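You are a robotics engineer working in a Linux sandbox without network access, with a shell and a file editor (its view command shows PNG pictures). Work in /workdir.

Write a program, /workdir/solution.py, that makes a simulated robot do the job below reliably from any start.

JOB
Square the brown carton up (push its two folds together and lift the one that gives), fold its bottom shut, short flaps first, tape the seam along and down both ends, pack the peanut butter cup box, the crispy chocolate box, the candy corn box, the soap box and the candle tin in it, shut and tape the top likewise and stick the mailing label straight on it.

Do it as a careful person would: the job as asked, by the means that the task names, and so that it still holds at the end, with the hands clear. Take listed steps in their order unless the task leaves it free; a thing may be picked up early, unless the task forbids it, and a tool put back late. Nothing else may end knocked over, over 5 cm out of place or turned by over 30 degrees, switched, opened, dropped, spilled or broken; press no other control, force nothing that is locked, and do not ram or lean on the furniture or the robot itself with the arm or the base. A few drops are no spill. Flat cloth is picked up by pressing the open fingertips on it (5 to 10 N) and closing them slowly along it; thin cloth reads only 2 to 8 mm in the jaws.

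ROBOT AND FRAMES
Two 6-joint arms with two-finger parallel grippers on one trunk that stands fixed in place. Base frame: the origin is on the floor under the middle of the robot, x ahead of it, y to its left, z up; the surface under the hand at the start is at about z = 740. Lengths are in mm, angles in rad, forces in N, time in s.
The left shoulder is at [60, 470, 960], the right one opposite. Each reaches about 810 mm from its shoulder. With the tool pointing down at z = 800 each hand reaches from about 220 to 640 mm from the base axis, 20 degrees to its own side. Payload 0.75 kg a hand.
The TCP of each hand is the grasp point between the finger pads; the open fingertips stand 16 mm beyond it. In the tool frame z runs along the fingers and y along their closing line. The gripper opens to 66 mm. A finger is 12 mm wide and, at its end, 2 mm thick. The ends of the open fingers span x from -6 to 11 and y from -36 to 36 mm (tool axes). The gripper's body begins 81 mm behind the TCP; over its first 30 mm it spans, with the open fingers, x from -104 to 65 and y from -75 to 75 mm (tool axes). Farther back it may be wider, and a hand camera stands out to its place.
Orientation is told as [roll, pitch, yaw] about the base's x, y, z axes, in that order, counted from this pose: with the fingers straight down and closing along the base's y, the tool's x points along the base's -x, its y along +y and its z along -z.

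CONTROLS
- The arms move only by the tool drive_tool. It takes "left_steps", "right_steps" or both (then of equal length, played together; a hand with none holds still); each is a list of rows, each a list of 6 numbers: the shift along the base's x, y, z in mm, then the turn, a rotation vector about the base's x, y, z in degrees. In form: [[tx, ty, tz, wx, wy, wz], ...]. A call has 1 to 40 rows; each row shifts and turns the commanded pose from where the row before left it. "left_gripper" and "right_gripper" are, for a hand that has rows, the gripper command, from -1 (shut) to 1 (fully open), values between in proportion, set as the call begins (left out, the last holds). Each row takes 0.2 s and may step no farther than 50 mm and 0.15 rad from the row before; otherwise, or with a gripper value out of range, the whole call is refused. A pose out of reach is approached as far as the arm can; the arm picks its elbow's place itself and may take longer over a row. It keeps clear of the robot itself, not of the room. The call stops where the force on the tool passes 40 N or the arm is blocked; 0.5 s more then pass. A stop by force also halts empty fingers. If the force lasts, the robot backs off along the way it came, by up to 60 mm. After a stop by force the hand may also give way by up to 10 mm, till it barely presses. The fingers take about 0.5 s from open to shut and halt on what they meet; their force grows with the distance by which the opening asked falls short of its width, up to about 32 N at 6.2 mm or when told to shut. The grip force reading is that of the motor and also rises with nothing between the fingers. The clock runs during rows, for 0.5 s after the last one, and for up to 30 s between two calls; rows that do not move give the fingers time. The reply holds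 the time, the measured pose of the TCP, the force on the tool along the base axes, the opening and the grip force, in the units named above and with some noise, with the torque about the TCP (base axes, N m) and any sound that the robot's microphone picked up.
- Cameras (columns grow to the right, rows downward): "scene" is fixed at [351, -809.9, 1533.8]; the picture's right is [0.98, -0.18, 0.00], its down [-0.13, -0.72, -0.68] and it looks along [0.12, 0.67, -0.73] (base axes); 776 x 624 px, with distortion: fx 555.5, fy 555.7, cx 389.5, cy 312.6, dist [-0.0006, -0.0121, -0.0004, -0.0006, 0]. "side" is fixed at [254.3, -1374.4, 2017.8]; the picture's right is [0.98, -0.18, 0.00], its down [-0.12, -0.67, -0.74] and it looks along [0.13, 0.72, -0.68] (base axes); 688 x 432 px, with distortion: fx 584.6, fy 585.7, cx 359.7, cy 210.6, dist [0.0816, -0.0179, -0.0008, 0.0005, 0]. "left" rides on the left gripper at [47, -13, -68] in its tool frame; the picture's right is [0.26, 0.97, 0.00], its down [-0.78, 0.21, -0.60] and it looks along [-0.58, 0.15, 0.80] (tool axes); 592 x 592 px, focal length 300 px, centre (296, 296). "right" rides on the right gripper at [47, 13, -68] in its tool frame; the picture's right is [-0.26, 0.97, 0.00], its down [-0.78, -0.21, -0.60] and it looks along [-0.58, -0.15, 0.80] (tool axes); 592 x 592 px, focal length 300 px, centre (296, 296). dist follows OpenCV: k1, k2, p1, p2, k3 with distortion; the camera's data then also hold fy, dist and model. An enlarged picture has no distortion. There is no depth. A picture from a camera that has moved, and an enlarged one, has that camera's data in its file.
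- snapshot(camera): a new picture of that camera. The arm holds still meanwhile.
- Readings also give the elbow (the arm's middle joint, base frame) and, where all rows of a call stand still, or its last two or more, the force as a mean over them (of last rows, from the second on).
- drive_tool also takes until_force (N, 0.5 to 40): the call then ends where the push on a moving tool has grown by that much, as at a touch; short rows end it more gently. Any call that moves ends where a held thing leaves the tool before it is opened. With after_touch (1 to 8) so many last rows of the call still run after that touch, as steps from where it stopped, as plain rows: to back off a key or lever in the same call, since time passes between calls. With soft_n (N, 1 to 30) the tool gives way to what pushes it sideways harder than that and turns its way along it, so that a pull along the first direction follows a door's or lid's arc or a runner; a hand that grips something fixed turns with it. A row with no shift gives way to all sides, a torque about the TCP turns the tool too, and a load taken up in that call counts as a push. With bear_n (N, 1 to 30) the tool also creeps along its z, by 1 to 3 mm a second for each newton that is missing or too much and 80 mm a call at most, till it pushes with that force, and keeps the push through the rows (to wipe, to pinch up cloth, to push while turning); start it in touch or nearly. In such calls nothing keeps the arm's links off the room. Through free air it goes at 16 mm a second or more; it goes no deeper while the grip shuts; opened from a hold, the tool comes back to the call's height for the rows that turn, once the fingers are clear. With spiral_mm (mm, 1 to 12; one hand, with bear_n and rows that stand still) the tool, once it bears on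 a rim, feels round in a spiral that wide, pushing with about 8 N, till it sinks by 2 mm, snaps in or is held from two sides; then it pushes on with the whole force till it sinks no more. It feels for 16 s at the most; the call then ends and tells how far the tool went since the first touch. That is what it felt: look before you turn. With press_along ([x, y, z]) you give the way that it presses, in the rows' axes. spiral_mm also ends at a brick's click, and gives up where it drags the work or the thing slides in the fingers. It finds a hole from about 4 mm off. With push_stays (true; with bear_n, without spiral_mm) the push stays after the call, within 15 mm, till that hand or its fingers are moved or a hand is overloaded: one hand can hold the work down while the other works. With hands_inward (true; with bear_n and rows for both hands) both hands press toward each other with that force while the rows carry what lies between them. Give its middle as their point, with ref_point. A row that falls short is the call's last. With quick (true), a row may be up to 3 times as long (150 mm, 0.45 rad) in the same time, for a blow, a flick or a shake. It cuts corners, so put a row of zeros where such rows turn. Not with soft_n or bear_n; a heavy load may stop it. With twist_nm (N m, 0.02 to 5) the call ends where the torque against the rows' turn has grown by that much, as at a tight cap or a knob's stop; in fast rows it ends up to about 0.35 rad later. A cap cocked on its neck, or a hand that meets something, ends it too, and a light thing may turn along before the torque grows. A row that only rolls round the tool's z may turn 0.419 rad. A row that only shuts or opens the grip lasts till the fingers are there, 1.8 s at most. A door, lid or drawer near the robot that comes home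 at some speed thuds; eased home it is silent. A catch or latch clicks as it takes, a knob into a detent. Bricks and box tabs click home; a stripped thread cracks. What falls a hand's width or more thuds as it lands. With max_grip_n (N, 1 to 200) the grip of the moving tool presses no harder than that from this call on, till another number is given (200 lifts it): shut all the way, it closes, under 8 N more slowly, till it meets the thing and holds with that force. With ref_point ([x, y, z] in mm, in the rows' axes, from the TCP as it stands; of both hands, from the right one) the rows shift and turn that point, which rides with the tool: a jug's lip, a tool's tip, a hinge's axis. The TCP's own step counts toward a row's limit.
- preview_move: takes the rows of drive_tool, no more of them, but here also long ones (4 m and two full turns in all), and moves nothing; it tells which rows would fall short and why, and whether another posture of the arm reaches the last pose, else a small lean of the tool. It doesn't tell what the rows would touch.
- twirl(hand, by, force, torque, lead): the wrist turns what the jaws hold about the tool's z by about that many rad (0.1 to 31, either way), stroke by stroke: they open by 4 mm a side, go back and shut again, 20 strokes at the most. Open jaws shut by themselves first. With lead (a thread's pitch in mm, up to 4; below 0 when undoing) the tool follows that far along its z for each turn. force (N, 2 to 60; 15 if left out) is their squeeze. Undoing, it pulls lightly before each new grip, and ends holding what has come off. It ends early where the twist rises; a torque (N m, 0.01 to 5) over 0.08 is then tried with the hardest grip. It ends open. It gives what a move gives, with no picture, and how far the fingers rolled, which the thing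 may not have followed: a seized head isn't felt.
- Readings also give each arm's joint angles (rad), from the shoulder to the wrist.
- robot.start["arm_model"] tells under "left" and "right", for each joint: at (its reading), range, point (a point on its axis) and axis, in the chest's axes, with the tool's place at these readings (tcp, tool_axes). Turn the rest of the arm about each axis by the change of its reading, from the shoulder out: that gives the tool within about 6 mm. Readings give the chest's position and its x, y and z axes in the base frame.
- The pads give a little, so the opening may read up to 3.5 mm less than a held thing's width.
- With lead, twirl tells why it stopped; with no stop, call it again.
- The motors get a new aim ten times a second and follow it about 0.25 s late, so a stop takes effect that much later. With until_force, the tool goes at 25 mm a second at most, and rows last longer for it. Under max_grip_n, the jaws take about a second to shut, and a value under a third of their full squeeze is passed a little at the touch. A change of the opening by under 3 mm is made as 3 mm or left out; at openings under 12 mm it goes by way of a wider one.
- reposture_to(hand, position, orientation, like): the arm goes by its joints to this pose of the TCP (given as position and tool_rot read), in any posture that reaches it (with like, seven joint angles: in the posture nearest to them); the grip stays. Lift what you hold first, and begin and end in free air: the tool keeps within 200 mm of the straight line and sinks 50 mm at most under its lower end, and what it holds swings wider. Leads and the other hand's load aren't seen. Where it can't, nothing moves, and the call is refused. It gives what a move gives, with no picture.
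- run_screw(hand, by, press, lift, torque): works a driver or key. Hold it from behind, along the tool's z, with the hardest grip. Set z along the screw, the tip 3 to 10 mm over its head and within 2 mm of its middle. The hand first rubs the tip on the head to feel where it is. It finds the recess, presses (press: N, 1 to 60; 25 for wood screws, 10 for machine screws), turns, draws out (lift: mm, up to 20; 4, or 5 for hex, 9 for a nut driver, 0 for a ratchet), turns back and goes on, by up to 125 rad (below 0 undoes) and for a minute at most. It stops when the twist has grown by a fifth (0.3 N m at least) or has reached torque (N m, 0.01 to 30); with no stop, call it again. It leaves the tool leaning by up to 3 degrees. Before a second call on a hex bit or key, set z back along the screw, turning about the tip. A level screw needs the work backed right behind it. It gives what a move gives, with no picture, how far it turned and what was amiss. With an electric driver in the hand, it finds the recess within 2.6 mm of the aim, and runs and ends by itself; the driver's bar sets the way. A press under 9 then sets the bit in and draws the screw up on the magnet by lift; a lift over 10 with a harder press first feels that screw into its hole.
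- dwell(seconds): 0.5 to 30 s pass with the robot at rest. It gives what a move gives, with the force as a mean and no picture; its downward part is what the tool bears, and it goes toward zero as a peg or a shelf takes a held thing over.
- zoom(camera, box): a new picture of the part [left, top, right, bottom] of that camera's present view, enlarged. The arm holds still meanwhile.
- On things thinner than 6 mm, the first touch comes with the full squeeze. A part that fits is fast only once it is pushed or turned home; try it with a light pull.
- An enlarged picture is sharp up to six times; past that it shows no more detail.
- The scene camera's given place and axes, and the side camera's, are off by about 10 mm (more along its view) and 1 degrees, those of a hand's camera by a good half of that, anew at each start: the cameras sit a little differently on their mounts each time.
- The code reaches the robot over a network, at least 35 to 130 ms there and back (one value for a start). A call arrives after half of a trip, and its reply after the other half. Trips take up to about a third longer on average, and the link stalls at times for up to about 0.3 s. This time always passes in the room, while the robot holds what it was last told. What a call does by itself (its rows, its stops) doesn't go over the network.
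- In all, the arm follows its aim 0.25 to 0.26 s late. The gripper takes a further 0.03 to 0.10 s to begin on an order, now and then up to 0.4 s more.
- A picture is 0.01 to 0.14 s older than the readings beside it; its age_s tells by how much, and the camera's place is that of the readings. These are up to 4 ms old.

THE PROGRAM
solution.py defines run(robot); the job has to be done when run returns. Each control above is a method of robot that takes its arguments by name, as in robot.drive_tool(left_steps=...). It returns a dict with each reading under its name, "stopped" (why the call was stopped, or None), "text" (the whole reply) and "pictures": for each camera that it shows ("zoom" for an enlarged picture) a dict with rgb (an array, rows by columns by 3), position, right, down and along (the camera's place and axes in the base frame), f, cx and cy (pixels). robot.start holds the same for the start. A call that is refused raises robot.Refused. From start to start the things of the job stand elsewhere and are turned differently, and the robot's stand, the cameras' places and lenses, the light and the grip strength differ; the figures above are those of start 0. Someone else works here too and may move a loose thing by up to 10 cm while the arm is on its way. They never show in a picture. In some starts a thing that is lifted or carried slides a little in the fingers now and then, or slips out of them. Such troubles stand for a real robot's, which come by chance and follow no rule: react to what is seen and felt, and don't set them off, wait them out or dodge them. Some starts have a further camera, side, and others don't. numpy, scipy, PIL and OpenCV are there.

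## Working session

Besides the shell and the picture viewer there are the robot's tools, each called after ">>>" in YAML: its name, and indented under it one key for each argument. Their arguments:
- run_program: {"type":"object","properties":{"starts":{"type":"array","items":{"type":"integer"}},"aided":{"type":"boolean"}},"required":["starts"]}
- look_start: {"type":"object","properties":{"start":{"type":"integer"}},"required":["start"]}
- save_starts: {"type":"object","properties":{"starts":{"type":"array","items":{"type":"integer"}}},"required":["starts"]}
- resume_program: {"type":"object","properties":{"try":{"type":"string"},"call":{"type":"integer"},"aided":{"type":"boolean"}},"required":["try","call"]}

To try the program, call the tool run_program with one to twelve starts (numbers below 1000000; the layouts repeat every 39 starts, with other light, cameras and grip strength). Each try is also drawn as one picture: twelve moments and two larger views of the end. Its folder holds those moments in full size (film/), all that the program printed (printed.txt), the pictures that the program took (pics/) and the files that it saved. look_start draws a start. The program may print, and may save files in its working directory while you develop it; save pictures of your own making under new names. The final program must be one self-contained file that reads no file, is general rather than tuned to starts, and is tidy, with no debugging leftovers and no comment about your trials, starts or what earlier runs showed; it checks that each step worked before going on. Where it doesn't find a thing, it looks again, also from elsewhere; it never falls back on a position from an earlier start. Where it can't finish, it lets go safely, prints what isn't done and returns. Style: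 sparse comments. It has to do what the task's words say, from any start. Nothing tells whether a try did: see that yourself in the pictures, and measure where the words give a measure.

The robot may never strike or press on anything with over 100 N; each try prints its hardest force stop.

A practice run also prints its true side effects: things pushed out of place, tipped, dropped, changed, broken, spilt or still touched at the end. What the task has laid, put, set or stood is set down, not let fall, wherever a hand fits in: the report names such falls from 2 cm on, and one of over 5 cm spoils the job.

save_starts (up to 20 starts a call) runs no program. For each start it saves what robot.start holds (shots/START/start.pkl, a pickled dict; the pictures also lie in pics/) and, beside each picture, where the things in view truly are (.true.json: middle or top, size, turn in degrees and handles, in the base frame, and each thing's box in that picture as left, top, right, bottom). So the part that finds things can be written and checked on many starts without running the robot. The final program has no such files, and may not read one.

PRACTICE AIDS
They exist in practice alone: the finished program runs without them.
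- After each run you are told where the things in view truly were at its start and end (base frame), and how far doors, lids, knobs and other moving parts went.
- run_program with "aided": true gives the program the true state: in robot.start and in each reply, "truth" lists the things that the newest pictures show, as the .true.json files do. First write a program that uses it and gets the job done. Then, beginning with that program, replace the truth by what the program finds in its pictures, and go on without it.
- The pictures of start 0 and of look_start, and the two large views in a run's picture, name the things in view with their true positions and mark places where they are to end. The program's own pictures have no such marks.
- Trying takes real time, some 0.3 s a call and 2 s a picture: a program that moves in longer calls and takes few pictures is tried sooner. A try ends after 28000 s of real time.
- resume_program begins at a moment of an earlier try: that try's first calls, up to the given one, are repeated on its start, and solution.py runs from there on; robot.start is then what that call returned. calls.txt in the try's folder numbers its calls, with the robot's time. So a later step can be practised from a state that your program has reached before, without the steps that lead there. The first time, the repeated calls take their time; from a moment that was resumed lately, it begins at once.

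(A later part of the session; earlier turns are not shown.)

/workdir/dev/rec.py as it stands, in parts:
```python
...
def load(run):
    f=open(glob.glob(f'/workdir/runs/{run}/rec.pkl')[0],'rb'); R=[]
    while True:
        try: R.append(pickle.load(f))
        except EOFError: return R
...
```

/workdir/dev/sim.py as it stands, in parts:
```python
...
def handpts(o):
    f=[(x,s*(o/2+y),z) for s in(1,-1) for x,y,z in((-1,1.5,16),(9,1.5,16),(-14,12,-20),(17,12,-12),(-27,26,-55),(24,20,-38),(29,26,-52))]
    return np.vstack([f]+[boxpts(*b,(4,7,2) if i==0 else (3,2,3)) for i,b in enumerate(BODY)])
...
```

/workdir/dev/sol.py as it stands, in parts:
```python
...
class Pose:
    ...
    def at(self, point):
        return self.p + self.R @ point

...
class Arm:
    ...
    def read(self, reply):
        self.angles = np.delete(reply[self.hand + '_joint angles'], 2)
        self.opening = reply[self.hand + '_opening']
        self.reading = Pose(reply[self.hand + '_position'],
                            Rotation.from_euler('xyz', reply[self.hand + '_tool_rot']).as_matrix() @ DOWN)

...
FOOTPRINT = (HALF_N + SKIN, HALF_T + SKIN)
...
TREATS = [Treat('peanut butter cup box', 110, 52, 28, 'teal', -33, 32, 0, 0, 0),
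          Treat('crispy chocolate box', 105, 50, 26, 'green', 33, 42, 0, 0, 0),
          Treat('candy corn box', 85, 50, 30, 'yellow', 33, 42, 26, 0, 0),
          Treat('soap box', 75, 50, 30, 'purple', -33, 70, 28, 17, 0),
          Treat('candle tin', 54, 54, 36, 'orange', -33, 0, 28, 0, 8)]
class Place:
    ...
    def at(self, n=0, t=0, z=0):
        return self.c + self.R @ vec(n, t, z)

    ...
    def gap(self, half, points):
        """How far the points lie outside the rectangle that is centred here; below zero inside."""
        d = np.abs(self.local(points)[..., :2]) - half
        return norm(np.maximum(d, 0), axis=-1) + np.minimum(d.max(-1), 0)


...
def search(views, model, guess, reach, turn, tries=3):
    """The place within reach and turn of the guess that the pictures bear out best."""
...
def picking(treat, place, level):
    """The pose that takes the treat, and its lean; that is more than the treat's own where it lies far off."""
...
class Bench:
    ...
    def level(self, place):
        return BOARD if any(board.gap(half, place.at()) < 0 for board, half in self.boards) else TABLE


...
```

```bash
cd /workdir && cat src/a_geometry.py; sed -n 1,88p src/d_paths.py
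```

```text
"""Squares, tapes, packs and labels the carton with both arms. Lengths in mm, angles in degrees (joints in rad)."""
import collections
import contextlib
import copy
import functools
import itertools

import cv2
import numpy as np
from scipy.optimize import least_squares, minimize
from scipy.spatial.transform import Rotation


class Trouble(Exception):
    """A step did not work."""


# ---------------------------------------------------------------- geometry

X, Y, Z = np.eye(3)
ZERO = np.zeros(3)
HANDS = ('left', 'right')
SIDE = {'left': 1, 'right': -1}
DOWN, FORWARD = np.diag([-1.0, 1.0, -1.0]), np.diag([1.0, -1.0, -1.0])
norm = np.linalg.norm


def vec(*values):
    return np.array(values, float)


def unit(v):
    return np.asarray(v, float) / norm(v)


def sin(degrees):
    return np.sin(np.radians(degrees))


def cos(degrees):
    return np.cos(np.radians(degrees))


def wrap(degrees, period=360):
    return (degrees + period / 2) % period - period / 2


def cross(a, b):
    return np.array([a[1] * b[2] - a[2] * b[1], a[2] * b[0] - a[0] * b[2], a[0] * b[1] - a[1] * b[0]])


def from_rotvec(w):
    return cv2.Rodrigues(np.asarray(w, float))[0]


def to_rotvec(R):
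    return Rotation.from_matrix(R).as_rotvec()


def rot(axis, degrees):
    return from_rotvec(unit(axis) * np.radians(degrees))


def aim(z, x=None, y=None):
    """Tool axes with the fingers along z and the x or y axis as near as can be to the one given."""
    z = unit(z)
    y = unit(cross(z, x) if y is None else y - z * (y @ z))
    return np.column_stack([cross(y, z), y, z])


def steps(first, last, size):
    return np.linspace(first, last, max(1, int(np.ceil(abs(last - first) / size))) + 1)


class Pose:
    """Place and axes of the TCP, with the force that the hand is to exert."""

    def __init__(self, p, R, F=ZERO):
        self.p, self.R, self.F = np.asarray(p, float), R, np.asarray(F, float)

    def __add__(self, shift):
        return Pose(self.p + shift, self.R, self.F)

    def at(self, point):
        return self.p + self.R @ point

    def __matmul__(self, other):
        return Pose(self.at(other.p), self.R @ other.R)

    @property
    def reverse(self):
        return Pose(-self.p @ self.R, self.R.T)

    def back(self, distance):
        return Pose(self.p - distance * self.R[:, 2], self.R)


TIP = vec(4, 0, 16)


def placed(p, R, F=ZERO, point=TIP):
    """The pose that puts a point of the tool at p."""
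    return Pose(p - R @ point, R, F)


# ---------------------------------------------------------------- arm model

SHOULDER = {h: vec(60, 470 * SIDE[h], 960) for h in HANDS}
MIRROR = {'left': vec(-1, 1, 1, -1, 1, -1), 'right': np.ones(6)}
LOWEST = vec(-3.054, -1.815, 0.035, -3.054, -1.833, -3.054)
HIGHEST = vec(3.054, 1.222, 3.107, 3.054, 2.199, 3.054)
UPPER_ARM, FOREARM, WRIST, REACH = vec(60, 0, 300), 300, 200, 590
STIFFNESS = vec(70, 300, 230, 60, 100, 8) * 1e3
FRICTION = vec(3, 1.5, 5.5, 3.5, 4.3, 3.5) / 1e3
GEAR_LOSS = vec(0.3, 0.6, 0.6, 0.3, 0.3, 0.3)
SAG = vec(0, 39, 19, 86, 20, 0) / 1e6


def chain(hand, q):
    """TCP, tool axes, and a point and the direction of each joint's axis."""
    q = q * MIRROR[hand]
    frames = [np.eye(3)]
    for axis, angle in zip((Z, Y, Y, Z, Y, Z), q):
        frames.append(frames[-1] @ from_rotvec(axis * angle))
    shoulder = SHOULDER[hand]
    elbow = shoulder + frames[2] @ UPPER_ARM
    wrist = elbow + FOREARM * frames[3][:, 2]
    axes = np.array([frame[:, k] for frame, k in zip(frames[1:], (2, 1, 1, 2, 1, 2))]) * MIRROR[hand][:, None]
    return wrist + WRIST * frames[6][:, 2], frames[6], np.array([shoulder, shoulder, elbow, wrist, wrist, wrist]), axes


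def forward(hand, q):
    return Pose(*chain(hand, q)[:2])


def stretch(hand, pose):
    return norm(pose.at(-WRIST * Z) - SHOULDER[hand])


def inverse(hand, pose, near=None):
    """Joint angles, in the wrist posture nearest to the given ones; out of reach the arm is straight."""
    w = pose.at(-WRIST * Z) - SHOULDER[hand]
    upper = norm(UPPER_ARM)
    d = np.clip(norm(w), 60, upper + FOREARM - 0.5)
    slope = np.arctan2(np.hypot(w[0], w[1]), w[2])
    q1 = np.arctan2(w[1], w[0])
    q2 = slope - np.arccos((upper ** 2 + d * d - FOREARM ** 2) / (2 * upper * d)) - np.arctan2(*UPPER_ARM[::2])
    q3 = slope + np.arccos((FOREARM ** 2 + d * d - upper ** 2) / (2 * FOREARM * d)) - q2
    M = (from_rotvec(Z * q1) @ from_rotvec(Y * (q2 + q3))).T @ pose.R
    postures = [MIRROR[hand] * vec(q1, q2, q3, np.arctan2(s * M[1, 2], s * M[0, 2]),
                                   s * np.arccos(np.clip(M[2, 2], -1, 1)), np.arctan2(s * M[2, 1], -s * M[2, 0]))
                for s in (1, -1)]
    if near is None:
        return postures[0]
    for q in postures:
        q[3::2] += 2 * np.pi * np.round((near - q)[3::2] / (2 * np.pi))
    return min(postures, key=lambda q: np.abs(q - near).sum())


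def joint_room(q):
    return min((q - LOWEST).min(), (HIGHEST - q).min())


def deflection(hand, q, loads):
    """How far the soft joints give under the arm's own weight and under (force, tool point) loads."""
    p, R, points, axes = chain(hand, q)
    weights = np.array([points[3]] * 3 + [p - 100 * R[:, 2]] * 3)
    total = -SAG * np.cross(axes, weights - points)[:, 2]
    for force, point in loads:
        total += np.cross(axes, p + R @ point - points) @ force / STIFFNESS
    return total


def shoulder_moment(hand, q, loads=()):
    """The weight that the shoulder has to lift, in kg m."""
    p, R, points, axes = chain(hand, q)
    masses = [(1.16, points[2]), (0.55, points[3]), (1.12, p - 100 * R[:, 2])]
    masses += [(-force[2] / 9.81, p + R @ point) for force, point in loads]
    return sum(mass * cross(point - points[1], -Z) @ axes[1] for mass, point in masses) / 1000


MOUNT_AT = {h: vec(47.55, -12.6 * SIDE[h], -67.77) for h in HANDS}
MOUNT_AXES = {h: Rotation.from_matrix([[0.2561 * s, -0.7757, -0.5768], [0.9666, 0.2055 * s, 0.1528 * s],
                                       [0, -0.5967, 0.8025]]).as_matrix() for h, s in SIDE.items()}


class Calibration:
    """How an arm differs from its readings: in the joints' offsets, the camera's mount and the shoulder's stand."""
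    SPREAD = np.r_[np.radians([1.2, 0.3, 0.3, 3, 1.5, 2]),
                   5, 4, 6, np.radians([0.4] * 3),
                   4, 4, 3, np.radians([0.4] * 3)]

    def __init__(self, hand, errors=np.zeros(18)):
        self.hand, self.errors = hand, errors
        self.offsets, mount_shift, mount_turn, shift, turn = np.split(errors * self.SPREAD, [6, 9, 12, 15])
        self.mount = Pose(MOUNT_AT[hand] + mount_shift, from_rotvec(mount_turn) @ MOUNT_AXES[hand])
        self.stand = placed(SHOULDER[hand] + shift, from_rotvec(turn), point=SHOULDER[hand])

    def forward(self, q):
        return self.stand @ forward(self.hand, q)

    def inverse(self, pose, near=None):
        return inverse(self.hand, self.stand.reverse @ pose, near)


# ---------------------------------------------------------------- poses

GRIPPER_BODY = vec([65, 12, -96], [65, -12, -96], [25, 75, -100], [25, -75, -100], [-113, 0, -140], [35, 0, -200])
GRIPPER_END = vec([-34, 75, -79], [-4, 75, -79], [25, 75, -79])
FINGERS = vec([4, 27, 16], [4, -27, 16], [24, 45, -38], [24, -45, -38], [-27, 51, -55], [-27, -51, -55])


def leaning(heading, lean, roll=0):
    """Fingers down, the wrist leaning toward a heading; unrolled, the hand's camera is on the low side."""
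    return rot(Z, heading) @ rot(Y, lean) @ FORWARD @ rot(Z, roll)


def bearing(v):
    return np.degrees(np.arctan2(v[1], v[0]))


def strain(hand, pose, loads=()):
    """Above zero, the pose is near the end of what the arm can do; roughly in mm."""
    q, body = inverse(hand, pose), pose.p + GRIPPER_BODY @ pose.R.T
    return max(stretch(hand, pose) - 575, 200 * (0.15 - joint_room(q)), 100 * (0.3 - q[4]),
               400 * (shoulder_moment(hand, q, loads) - 1.47),
               PLATFORM_EDGE + 6 - body[body[:, 2] < PLATFORM_TOP + 6, 0].min(initial=1000))


def easiest(cost, choices):
    """The first choice that costs nothing, else the cheapest."""
    costs = []
    for choice in choices:
        costs.append(cost(choice))
        if costs[-1] <= 0:
            return choice
    return choices[int(np.argmin(costs))]


def reachable(hand, make, choices):
    return make(easiest(lambda choice: strain(hand, make(choice)), choices))


def both(make, values):
    return by_hand(lambda h: [make(h, value) for value in values])


def raised(hand, pose, z):
    """The pose lifted till the fingertips are at z, and drawn toward the shoulder where that is out of reach."""
    pose = Pose(pose.p + max(0, z - pose.at(TIP)[2]) * Z, pose.R)
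    inward = (SHOULDER[hand] - pose.at(-WRIST * Z)) * (1, 1, 0)
    return pose + 1.15 * max(0, stretch(hand, pose) - 580) * unit(inward)


def watching(hand, target, heading, distance, height):
    """The pose that shows a target in the part of the picture that the fingers leave free."""
    R = leaning(heading + 5 * SIDE[hand], np.degrees(np.arctan2(distance, height - target[2])) - 13)
    return placed(vec(*target[:2], height) + distance * rot(Z, heading) @ X, R, point=MOUNT_AT[hand])


def lookout(hand, place, top, turn=0):
    heading = bearing(SHOULDER[hand] - place.at()) + (turn - 12) * SIDE[hand]
    target, height = place.at(z=(TABLE + top) / 2), max(1060, top + 165)
    return reachable(hand, lambda distance: watching(hand, target, heading, distance, height), (250, 275, 300, 325))


def facing_end(hand, box, top):
    """The pose that shows the end wall on this hand's side."""
    target = box.at(0, HALF_T * SIDE[hand], top - 15)
    return watching(hand, target, box.yaw + (70 if hand == 'left' else -140), 190, top + 135)


STATIONS = [(400, 330, 1010, 0, 0, 0), (380, 510, 1020, 5, -5, 12), (420, 400, 960, -28, 12, -35),
            (430, 190, 970, -25, -18, -10), (350, 260, 1050, 18, -10, -55), (470, 250, 950, 10, 15, 25),
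            (400, 150, 1030, -35, -5, -60)]


def station(hand, index, attempt=0):
    """Poses that show the whole table from differing postures; they are others at each attempt."""
    change = attempt * vec(0, 15, 12, 3, -4, 0) * (-1) ** (index + attempt)
    x, y, z, about_x, about_y, about_z = STATIONS[index] + change
    s = SIDE[hand]
    return Pose(vec(x, s * y, z), rot(Z, s * about_z) @ from_rotvec(np.radians([s * about_x, about_y, 0])) @ DOWN)


SQUEEZE, NUDGE = ([10, 20, 40, 60, 90, 115], [16, 11, 8, 7, 4.5, 1]), 5


def on_flat(hand, flat, above=0, force=0):
    return flat.tip((0, 110 * SIDE[hand], 752 + above), leaning(90 * SIDE[hand], 33), -force * Z)
```

```bash
cd /workdir && cat dev/sim.py; cat dev/sub.py; grep -n "def treat_model" -A28 src/c3_models.py; grep -n "def search" -A32 src/c2_vision.py; grep -n "def support" -A14 src/c2_vision.py
```

```text
"""kinematic + collision dry run of the job: sim.py [starts]"""
import sys,os; sys.path.insert(0,'/workdir/dev')
from sol import *
import sol, lay, inspect as insp
np.set_printoptions(precision=1, suppress=True, linewidth=220)
def bench(s):
    L=lay.layout(s); lab=Place(*L['label'][:2],L['tyaw']); T={t:Place(*u['centre'][:2],u['yaw']) for t,u in zip(TREATS,L['treats'])}
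    return Bench(Place(edge(s),0,0),[(lab.moved(-5,74),TOOL_BOARD),(T[TREATS[0]].moved(-95,-45),TREAT_BOARD)],lab.moved(135,93),lab,T),Place(*L['c'][:2],L['yaw'])
def edge(s):
    import json; return json.load(open('/workdir/dev/edges.json'))[str(s)]
MARGIN=float(os.environ.get('MARGIN',3)); NEAR=['pean','cris','cand','soap','roll','feeder','handle']
def boxpts(lo,hi,n=(3,3,2)): return np.array(list(itertools.product(*[np.linspace(a,b,k) for a,b,k in zip(lo,hi,n)])))
BODY=[((-34,-75,-105),(25,75,-79)),((-113,-25,-140),(-60,25,-92)),((25,-12,-96),(65,25,-73)),((-35,-35,-230),(35,35,-100))]
def handpts(o):
    f=[(x,s*(o/2+y),z) for s in(1,-1) for x,y,z in((-1,1.5,16),(9,1.5,16),(-14,12,-20),(17,12,-12),(-27,26,-55),(24,20,-38),(29,26,-52))]
    return np.vstack([f]+[boxpts(*b,(4,7,2) if i==0 else (3,2,3)) for i,b in enumerate(BODY)])
GUN=np.array([ROLL_AT+(54*cos(a),54*sin(a),z) for a in range(0,360,30) for z in(-27,27)]+[(x,y,z) for x in(-294,-230) for y in(23,43) for z in(-15,15)]+[(0,0,-25),(0,0,25),(-12,25,25),(-12,25,-25)])
def depth(P,lo,hi): return np.minimum(P-lo,np.array(hi)-P).min(1).max()
sol.carton_in=lambda v,e,b,k:e; sol.found=lambda v,m,g,*a:g; sol.grasp_in=lambda *a:Grasp(10,vec(5,0,4)); sol.hold_in=lambda *a:Pose(ON_LABEL.p-(8,6,0),ON_LABEL.R); sol.bare_spots=lambda *a:0; sol.print=lambda *a:0
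class Mock:
    def __init__(s,n):
        import pickle; s.start=pickle.load(open(f'/workdir/shots/{n}/start.pkl','rb')); s.t=0; s.o=by_hand(lambda h:66); s.calls=0; s.pics=0
class Sim(Job):
    def __init__(s,n):
        s.n=n; super().__init__(Mock(n)); s.issues={}; s.B,s.flat=bench(n); s.target=None; s.notes=[]
    def where(s): return next(f'{f.function}@{f.lineno}' for f in insp.stack(0) if f.function in vars(Job) and f.function not in('approach','rise','roll','pat','look','lay','face_wall'))+':'+s.carton.shape[:3]
    def issue(s,k,v):
        k=s.w+' '+k; s.issues[k]=max(s.issues.get(k,-1e9),v)
    def call(s,c,**k):
        s.robot.calls+=1; s.robot.t+=k.get('seconds',0); return dict(stopped=None)
    def look(s,hands=HANDS): s.robot.pics+=len(hands); return [type('V',(),dict(tool=None))]*2
    def reposture(s,h,goal,near=None): a=s.arms[h]; a.goal=goal; a.q=a.angles=inverse(h,goal,near); a.sent=a.command(goal,a.q); a.adrift=False
    def survey(s):
        for h in HANDS: s.reposture(h,station(h,0))
        for i in range(len(STATIONS)): s.swing(by_hand(lambda h:station(h,i,int(os.environ.get('ROUND',0)))))
        s.bench=s.B; s.carton=s.expected=s.carton._replace(place=s.flat); s.gun_home,s.spot=s.bench.gun,s.bench.spot_for_bottom(); s.inspect()
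    def inspect(s):
        f=insp.stack(0)[1].function
        if f in('twist','slide_flat','tip_over','tip_up'): s.notes.append(f[:5]+str(s.expected.place))
        return Job.inspect(s)
    def pick(s,t): s.target=t; Job.pick(s,t)
    def grasp_fail(s): pass
    def work_on(s,n,a):
        if os.environ.get('BAD') and n=='tape the bottom' and not s.attempt:
            s.twist(s.bench.spot_for_taping(s.box,s.rim),12,3); s.take_gun(); top=s.rim+SKIN
            s.swing({'right':s.grasp.rolling(s.box,-175,max(top-30,875),0),'left':watching('left',s.box.at(0,-130,top),s.box.yaw+75,290,top+190)},4,40)
            s.let_go(); s.inspect(); s.slide_gun_home(); return True
        a(); return True
    heard=property(lambda s:'snap'+'rip'*20,lambda s,v:None)
    def drive(s,paths,**k):
        s.w=s.where(); n=len(next(iter(paths.values()))); s.robot.t+=n*.2+.6; s.robot.calls+=1
        for h in paths:
            if h+'_gripper' in k:
                o=(k[h+'_gripper']+1)*33
                if o==0 and 'take_gun' in s.w: o=22
                if o==0 and 'pick' in s.w: o=s.target.width
                s.arms[h].opening=o
        for i in range(n):
            for h in paths:
                a=s.arms[h]; q0=a.q; sent=a.sent; g=paths[h][i]
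                q=inverse(h,g,a.q); a.goal,a.q,a.angles=g,q,q
                if np.abs(q-q0).max()>.3: s.issue(h[0]+' jump',np.abs(q-q0).max())
                if joint_room(q)<.08: s.issue(h[0]+f' limit{np.argmin(np.minimum(q-LOWEST,HIGHEST-q))+1}',-joint_room(q))
                if q[4]<.15: s.issue(h[0]+' q5',-q[4])
                if stretch(h,g)>590: s.issue(h[0]+' reach',stretch(h,g))
                M=shoulder_moment(h,q,a.loads)
                if M>1.51: s.issue(h[0]+' M',M*100)
            if s.bench is None: continue
            P={h:a.goal.p+handpts(a.opening)@a.goal.R.T for h,a in s.arms.items()}
            if s.grasp: g=s.arms['right'].goal; P['gun']=g.at(s.grasp.roller)+GUN@(g.R@s.grasp.R).T
            B=s.bench
            if 'label' in s.w and s.arms['right'].opening==0 and 'swing' in [f.function for f in insp.stack(0)[:6]]:
                g=s.arms['right'].goal@ON_LABEL.reverse; P['label']=np.array([g.at(vec(x,y,z)) for x in(0,57) for y in(-38,38) for z in(0,-20)])
                s.issue('label low',-P['label'][:,2].min())
            obs=[('platform',Place(0,0,0),(-300,-700,700),(178,700,832)),('feeder',B.label,(-33,-60,740),(85,60,821)),('card',B.edge,(480,-300,740),(670,400,760))]+[('card',B.edge,(480+.36*z,-300,740),(610,400,740+z)) for z in(70,140,200,265)]
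            if not s.grasp: obs+=[('roll',B.gun,(-159,36,740),(-59,80,804)),('roll',B.gun,(-131,8,740),(-87,108,804)),('roll',B.gun,(-147,20,740),(-71,96,804)),('handle',B.gun,(-294,23,740),(-167,43,790))]
            obs+=[(t.name[:4],p,(-t.length/2,-t.width/2,740),(t.length/2,t.width/2,746+t.height)) for t,p in B.treats.items() if not(t is s.target and s.w[:4] in('pick','pack','put_','stow'))]
            free=[f.function for f in insp.stack(0)[:6]]
            if 'swing' in free or s.w[:4] in('take','retu','reac','pick','put_','seek'):
                H=s.clear_height()-25; hf={'flat':(137,205),'tube':(137,124),'on its side':(137,124)}.get(s.carton.shape,FOOTPRINT)
                if s.w[:4] not in('insp',) and s.carton.shape!='flat' and len(paths)+(s.w[:4]!='fold')>1: obs.append(('carton',s.box,(-hf[0],-hf[1],740),(*hf,H if not(s.w[:3] in('lay','pre','run','ret','wit')) else s.rim+2)))
            for h,p in P.items():
                if i%2 and i<n-1: continue
                for name,pl,lo,hi in obs:
                    if name=='carton' and h=='gun' and s.w[:3]=='wit': continue
                    if name in('handle','roll') and s.w[:4] in('take','retu','reac','slid') and h=='right': continue
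                    d=depth(pl.local(p),lo,hi)
                    if d>-(MARGIN if name in NEAR else 3): s.issue(f'{h[0]} hits {name if name not in NEAR[:4] else "treat"}',d)
                if p[:,2].min()<738: s.issue(h[0]+' table',740-p[:,2].min())
                o='left' if h!='left' else 'right'; g=s.arms[o].goal; loc=(p-g.p)@g.R
                d=max(depth(loc,*b) for b in BODY+[((-20,-s.arms[o].opening/2-12,-72),(20,s.arms[o].opening/2+12,10))])
                if d>-8: s.issue(h[0]+' hits other hand',d)
    def settle(s,*a,**k): s.robot.t+=.8; s.robot.calls+=1
if __name__=='__main__':
    import time; tot={}
    for n in [int(a) for a in sys.argv[1:] if a.isdigit()] or range(39):
        t0=time.time(); j=Sim(n)
        assert not j.work()
        if '-v' in sys.argv: print(n,f't={j.robot.t:.0f} calls={j.robot.calls} pics={j.robot.pics} cpu={time.time()-t0:.0f}',j.flat,*[x.replace(' turned','') for x in j.notes])
        for k,v in j.issues.items(): tot.setdefault(k,[]).append((v,n))
    for k,v in sorted(tot.items()): print(k,len(v),' '.join(f'{n}:{x:.3g}' for x,n in sorted(v)[::-1][:7]))
def sub(p,*pairs):
    p='/workdir/src/'+p; s=open(p).read()
    for a,b in zip(pairs[::2],pairs[1::2]):
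        assert s.count(a)==1,(p,a,s.count(a))
        s=s.replace(a,b)
    open(p,'w').write(s)
165:def treat_model(treat, level):
166-    centre, half = (0, 0, level + treat.height / 2), vec(treat.length, treat.width, treat.height) / 2
167-    block = Drum(centre, *half[1:]) if treat.length == treat.width else Block(centre, half)
168-    return Model([block], **{treat.colour: block.top()})
169-
170-
171-def treat_turn(treat):
172-    """How far to either side a search has to turn it."""
173-    return 90 * (treat.length > treat.width)
174-
175-
176-def board_model(half):
177-    block = Block((0, 0, BOARD - 3), (*half, 3))
178-    return Model([block], grey=block.top(0.9))
179-
180-
181-def label_model():
182-    label, feeder = Block((0, 0, LABEL_Z), (*vec(*LABEL) / 2, 0.4)), Block((26, 0, 783), (59, 60, 37))
183-    margin = [(x, y, LABEL_Z) for x in (-20, 10, 40, 70) for y in (-50, 50)] + [(72, 0, LABEL_Z)]
184-    return Model([label, feeder], white=label.top(), dark=np.array(margin))
185-
186-
187-def table_edge_model(x, flat):
188-    """The stretches of an edge at that distance which the flat carton leaves uncovered."""
189-    line = np.split(Block((0, 0, TABLE), (0, 480, 0)).edges(), 4)[0]
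190-    return Model(edges=[line[flat.gap((HALF_OPEN, HALF_FLAT), line[:, 0] + x * X) > 8]])
191-
192-
193-def gun_model():
```

```bash
cd /workdir && cat > dev/t42.py <<'E'
import sys,glob,re,pickle; sys.path.insert(0,'/workdir/dev')
from sol import *
import sim
out=[]
for d in sorted(sum((glob.glob(f'/workdir/runs/{r}_start*') for r in sys.argv[1:]),[])):
    m=re.search(r'-- pack the peanut.* @(\d+)',open(d+'/log.txt').read())
    if not m: continue
    try: S=pickle.load(open(f'{d}/st/{m[1]}','rb'))
    except Exception as e: print(d,e); continue
    box=S['carton'].place; B=S['bench']; o=[]
    for t,p in B.treats.items():
        t=next(x for x in TREATS if x.name==t.name)
        pose,lean=picking(t,p,B.level(p)); P=pose.p+sim.handpts(66)@pose.R.T
        o.append((round(box.gap(FOOTPRINT,p.at())),round(box.gap(FOOTPRINT,P[P[:,2]<935]).min())))
    n=int(d.split('start')[1]); out.append((min(o),n,n%39))
print(sorted(out))
E
./py dev/t42.py 109 110 111 113 116 123 125 130 2>&1 | tail -5 | cut -c1-2500
```

```text
[((122, 47), 119, 2), ((123, 5), 137, 20), ((123, 41), 197, 2), ((124, 41), 236, 2), ((125, 42), 158, 2), ((125, 42), 236, 2), ((133, 56), 127, 10), ((134, 14), 124, 7), ((135, 60), 117, 0), ((137, 62), 195, 0), ((140, 65), 234, 0), ((151, 72), 141, 24), ((153, 99), 146, 29), ((154, 99), 68, 29), ((157, 75), 244, 10), ((159, 56), 202, 7), ((160, 55), 241, 7), ((160, 57), 46, 7), ((163, 88), 135, 18), ((170, 92), 126, 9), ((174, 91), 49, 10), ((175, 91), 205, 10), ((181, 106), 155, 38), ((182, 107), 194, 38), ((185, 69), 140, 23), ((187, 99), 149, 32), ((189, 111), 147, 30), ((190, 106), 277, 4), ((191, 107), 238, 4), ((191, 108), 43, 4), ((193, 115), 58, 19), ((193, 115), 136, 19), ((199, 121), 245, 11), ((200, 122), 128, 11), ((200, 123), 130, 13), ((201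, 123), 206, 11), ((201, 125), 247, 13), ((207, 129), 144, 27), ((208, 133), 131, 14), ((208, 133), 248, 14), ((209, 130), 142, 25), ((215, 140), 148, 31), ((216, 135), 123, 6), ((216, 136), 240, 6), ((217, 136), 201, 6), ((217, 142), 133, 16), ((219, 99), 132, 15), ((225, 170), 237, 3), ((228, 146), 134, 17), ((237, 162), 203, 8), ((237, 162), 242, 8), ((238, 163), 125, 8), ((238, 163), 164, 8), ((239, 163), 152, 35), ((246, 168), 138, 21), ((247, 184), 48, 9), ((248, 173), 129, 12), ((248, 173), 207, 12), ((248, 185), 243, 9), ((249, 173), 118, 1), ((249, 174), 246, 12), ((249, 187), 204, 9), ((251, 175), 196, 1), ((252, 176), 235, 1), ((254, 182), 150, 33), ((258, 183), 154, 37), ((259, 184), 193, 37), ((261, 186), 122, 5), ((262, 186), 200, 5), ((262, 186), 239, 5), ((270, 193), 143, 26), ((284, 208), 151, 34), ((284, 209), 190, 34), ((300, 226), 139, 22), ((301, 219), 145, 28), ((352, 275), 153, 36)]
```

```bash
cd /workdir && cp -r src src_bak_1030
grep -n "^def \|^class " src/c2_vision.py; sed -n '/^def merit/,/^def best_value/p' src/c2_vision.py; sed -n '/^class Model/,/^def /p' src/c3_models.py | head -70; sed -n '/^class View/,/^def /p' src/c2_vision.py
```

```text
13:def tints(rgb):
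18:def sample(image, at):
23:class View:
87:def fingers_in(views):
93:def wood_in(views, fingers):
100:def match_misfit(views, fingers):
121:def fingertip_misfit(view, fingers, side):
132:def outline_misfit(view, model, place):
146:def calibrated(views, fingers, start, things=()):
class Model:
    """A thing's blocks, further edges and coloured spots, in its own axes; its parts have to be seen by themselves."""

    def __init__(self, blocks=(), edges=(), parts=(), **spots):
        self.blocks, self.parts, self.spots = blocks, parts, spots
        self.edges = np.concatenate([block.edges() for block in blocks] + list(edges))
        points = self.edges[:, 0]
        self.radius = np.sqrt((points[:, :2] ** 2).sum(1).mean())
        self.length = np.ptp(points[:, 0])
        self.top = vec(*(points.min(0) + points.max(0))[:2] / 2, points[:, 2].max())

    def seen_edges(self, eye):
        hidden = [block.hides(self.edges[:, 0], eye) for block in self.blocks]
        return self.edges[~np.any(hidden + [np.zeros(len(self.edges), bool)], 0)]


def evidence(views, model, places, blur, thin=1):
class View:
    """A picture of a hand's camera, with the joint angles at which it was taken. Pixels are complex numbers."""

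    def __init__(self, arm, picture):
        self.hand, self.rgb, self.opening = arm.hand, picture['rgb'], arm.opening
        self.f, self.middle = picture['f'], complex(picture['cx'] - 0.5, picture['cy'] - 0.5)
        axes = Rotation.from_matrix(np.column_stack([picture[k] for k in ('right', 'down', 'along')])).as_matrix()
        tool = placed(vec(*picture['position']), axes @ MOUNT_AXES[self.hand].T, point=MOUNT_AT[self.hand])
        self.angles = inverse(self.hand, tool, arm.angles)
        self.adjust(arm.true)

    def adjust(self, true):
        self.tool = true.forward(self.angles + true.offsets)
        self.eye = self.tool @ true.mount

    def within(self, frame):
        """The same picture, with the camera's pose told in another frame."""
        view = copy.copy(self)
        view.eye = frame.reverse @ self.eye
        return view

    def pixels(self, x, y, z):
        return (x + 1j * y) / np.maximum(z, 1) * self.f + self.middle

    def project(self, points):
        return self.pixels(*np.moveaxis((points - self.eye.p) @ self.eye.R, -1, 0))

    def rays(self, pixels):
        """Directions in the camera's own axes."""
        d = (pixels - self.middle) / self.f
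        return np.column_stack([d.real, d.imag, np.ones(len(d))]) / np.hypot(abs(d), 1)[:, None]

    def prepare(self, fingers, wood):
        """Works out the picture's lines at five scales, as harmonics of their direction, and its colours."""
        self.free = 1 - np.float32(cv2.dilate(fingers, np.ones((9, 9)))) * (self.opening > 60)
        self.tints, self.likenesses = tints(cv2.pyrDown(self.rgb)) - wood, {}
        smooth = cv2.GaussianBlur(np.log(np.float32(self.rgb) + 16), (0, 0), 1)
        slopes = (((cv2.Sobel(smooth, -1, 1, 0) + 1j * cv2.Sobel(smooth, -1, 0, 1)) / 8) ** 2).mean(2)
        strength, across = np.sqrt(abs(slopes)), np.exp(0.5j * np.angle(slopes))
        grid = np.add.outer(1j * np.arange(slopes.shape[0]), np.arange(slopes.shape[1]))
        crest = (strength >= sample(strength, grid + across)) & (strength > sample(strength, grid - across))
        floor = 0.004 + np.minimum(cv2.GaussianBlur(strength, (0, 0), 9), 0.03)
        weight = crest * self.free * np.clip((strength - floor) / 0.016, 0, 1)
        lines = np.complex64(np.dstack([-weight * across ** 2, weight * across ** 4])).view(np.float32)
        self.lines = [2.5 * cv2.GaussianBlur(lines, (0, 0), 1)]
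        for _ in range(4):
            self.lines.append(2 * cv2.pyrDown(self.lines[-1]))
        return self

    def line_at(self, at, way, level=0):
        """Near 1 where a line runs that way through the pixel."""
        turn, lines = (way + 1e-9) / (way + 1e-9).conj(), sample(self.lines[level], at / 2 ** level).view(np.complex64)
        return np.clip((lines[..., 0] / turn + lines[..., 1] / turn ** 2).real / 2, -0.2, 1)

    def colour_at(self, at, colour):
        """Near 1 where the pixel is more like that colour than like the others."""
        if not self.likenesses:
            odds = {name: np.exp(-(((self.tints - tint) / TINT_SPREAD) ** 2).sum(2) / (1 + 2 * norm(tint[:2]) ** 2))
                    for name, tint in PALETTE.items()}
            total = sum(odds.values()) + 0.002
            self.likenesses.update({name: np.float32(self.free[::2, ::2] * odd / total) for name, odd in odds.items()})
        return sample(self.likenesses[colour], at / 2)


def fingers_in(views):
```

```bash
cd /workdir && sed -n '/^def evidence/,/^def best_pose/p' src/c3_models.py
```

```text
def evidence(views, model, places, blur, thin=1):
    """For each place (x, y, yaw): how many of the model's points the pictures bear out, and how many are in view."""
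    found, seen = np.zeros((2, len(places)))
    c, s, zero = cos(places[:, 2]), sin(places[:, 2]), np.zeros(len(places))
    moves = np.array([[c, -s, zero, places[:, 0]], [s, c, zero, places[:, 1]], [zero, zero, zero + 1, zero]])
    for view in views:
        eye = Place(*places.mean(0)).local(view.eye.p)
        camera = np.float32(view.eye.R.T @ (moves.transpose(2, 0, 1) - view.eye.p[:, None] * (0, 0, 0, 1)))

        def pixels(points):
            return view.pixels(*(camera[..., :3] @ np.float32(points.T) + camera[..., 3:]).transpose(1, 0, 2))
        edges = model.seen_edges(eye)[::thin]
        if len(edges):
            at = pixels(edges[:, 0])
            level = int(np.clip(np.log2(blur * view.f / norm(edges[:, 0].mean(0) - eye)) + 0.5, 0, 4))
            found += view.line_at(at, pixels(edges[:, 1]) - at, level).sum(1)
            seen += sample(view.free, at).sum(1)
        for colour, points in model.spots.items():
            weight = max(2, 2 * blur - 2) / thin
            found += weight * view.colour_at(pixels(points), colour).sum(1)
            seen += weight * sample(view.free, pixels(points)).sum(1)
    return found, seen


def merit(views, model, places, blur, thin=1):
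    found, seen = evidence(views, model, np.reshape(places, (-1, 3)), blur, thin)
    return found - 0.2 * seen


def support(views, model, place):
    """The share of the model that the pictures bear out."""
    found, seen = evidence(views, model, place.values[None], 1.5)
    return found[0] / max(seen[0], 0.4 * len(model.edges))


def around(values, reach, turn, step, radius):
    spans = [step * np.arange(-int(r / step), int(r / step) + 1) for r in (reach, reach, np.radians(turn) * radius)]
    return values + np.stack(np.meshgrid(*spans), -1).reshape(-1, 3) * (1, 1, np.degrees(1 / radius))


def refined(views, model, values, step, turning=True):
    while step > 0.4:
        step /= 2
        places = around(values, 2.01 * step, np.degrees(2.01 * step / model.radius) * turning, step, model.radius)
        values = places[merit(views, model, places, max(step, 1)).argmax()]
    return values


def search(views, model, guess, reach, turn, tries=3):
    """The place within reach and turn of the guess that the pictures bear out best."""
    step = np.clip(reach / 4, 4, 10)
    places = around(guess.values, reach, turn, step, model.radius)
    parts = np.array_split(places, len(places) // 3000 + 1)
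    merits = np.concatenate([merit(views, model, part, 0.8 * step, 1 + len(model.edges) // 150) for part in parts])
    results = []
    for _ in range(tries):
        best = places[merits.argmax()]
        results.append(refined(views, model, best, step, turn > 0))
        merits[norm((places - best) * (1, 1, np.radians(model.radius)), axis=1) < 2.5 * step] = -np.inf
    best = Place(*max(results, key=lambda values: merit(views, model, values, 1)[0]))
    slid = np.array([best.moved(*shift).values for d in range(-18, 19) for shift in ((d, 0), (0, d))])
    return Place(*refined(views, model, slid[merit(views, model, slid, 1).argmax()], 1, turn > 0))


def best_value(views, make, place, values, blur):
    """The value for which the model that is made from it fits best."""
    return max(values, key=lambda value: merit(views, make(value), place.values, blur)[0])


def best_pose(views, model, make, values):
```

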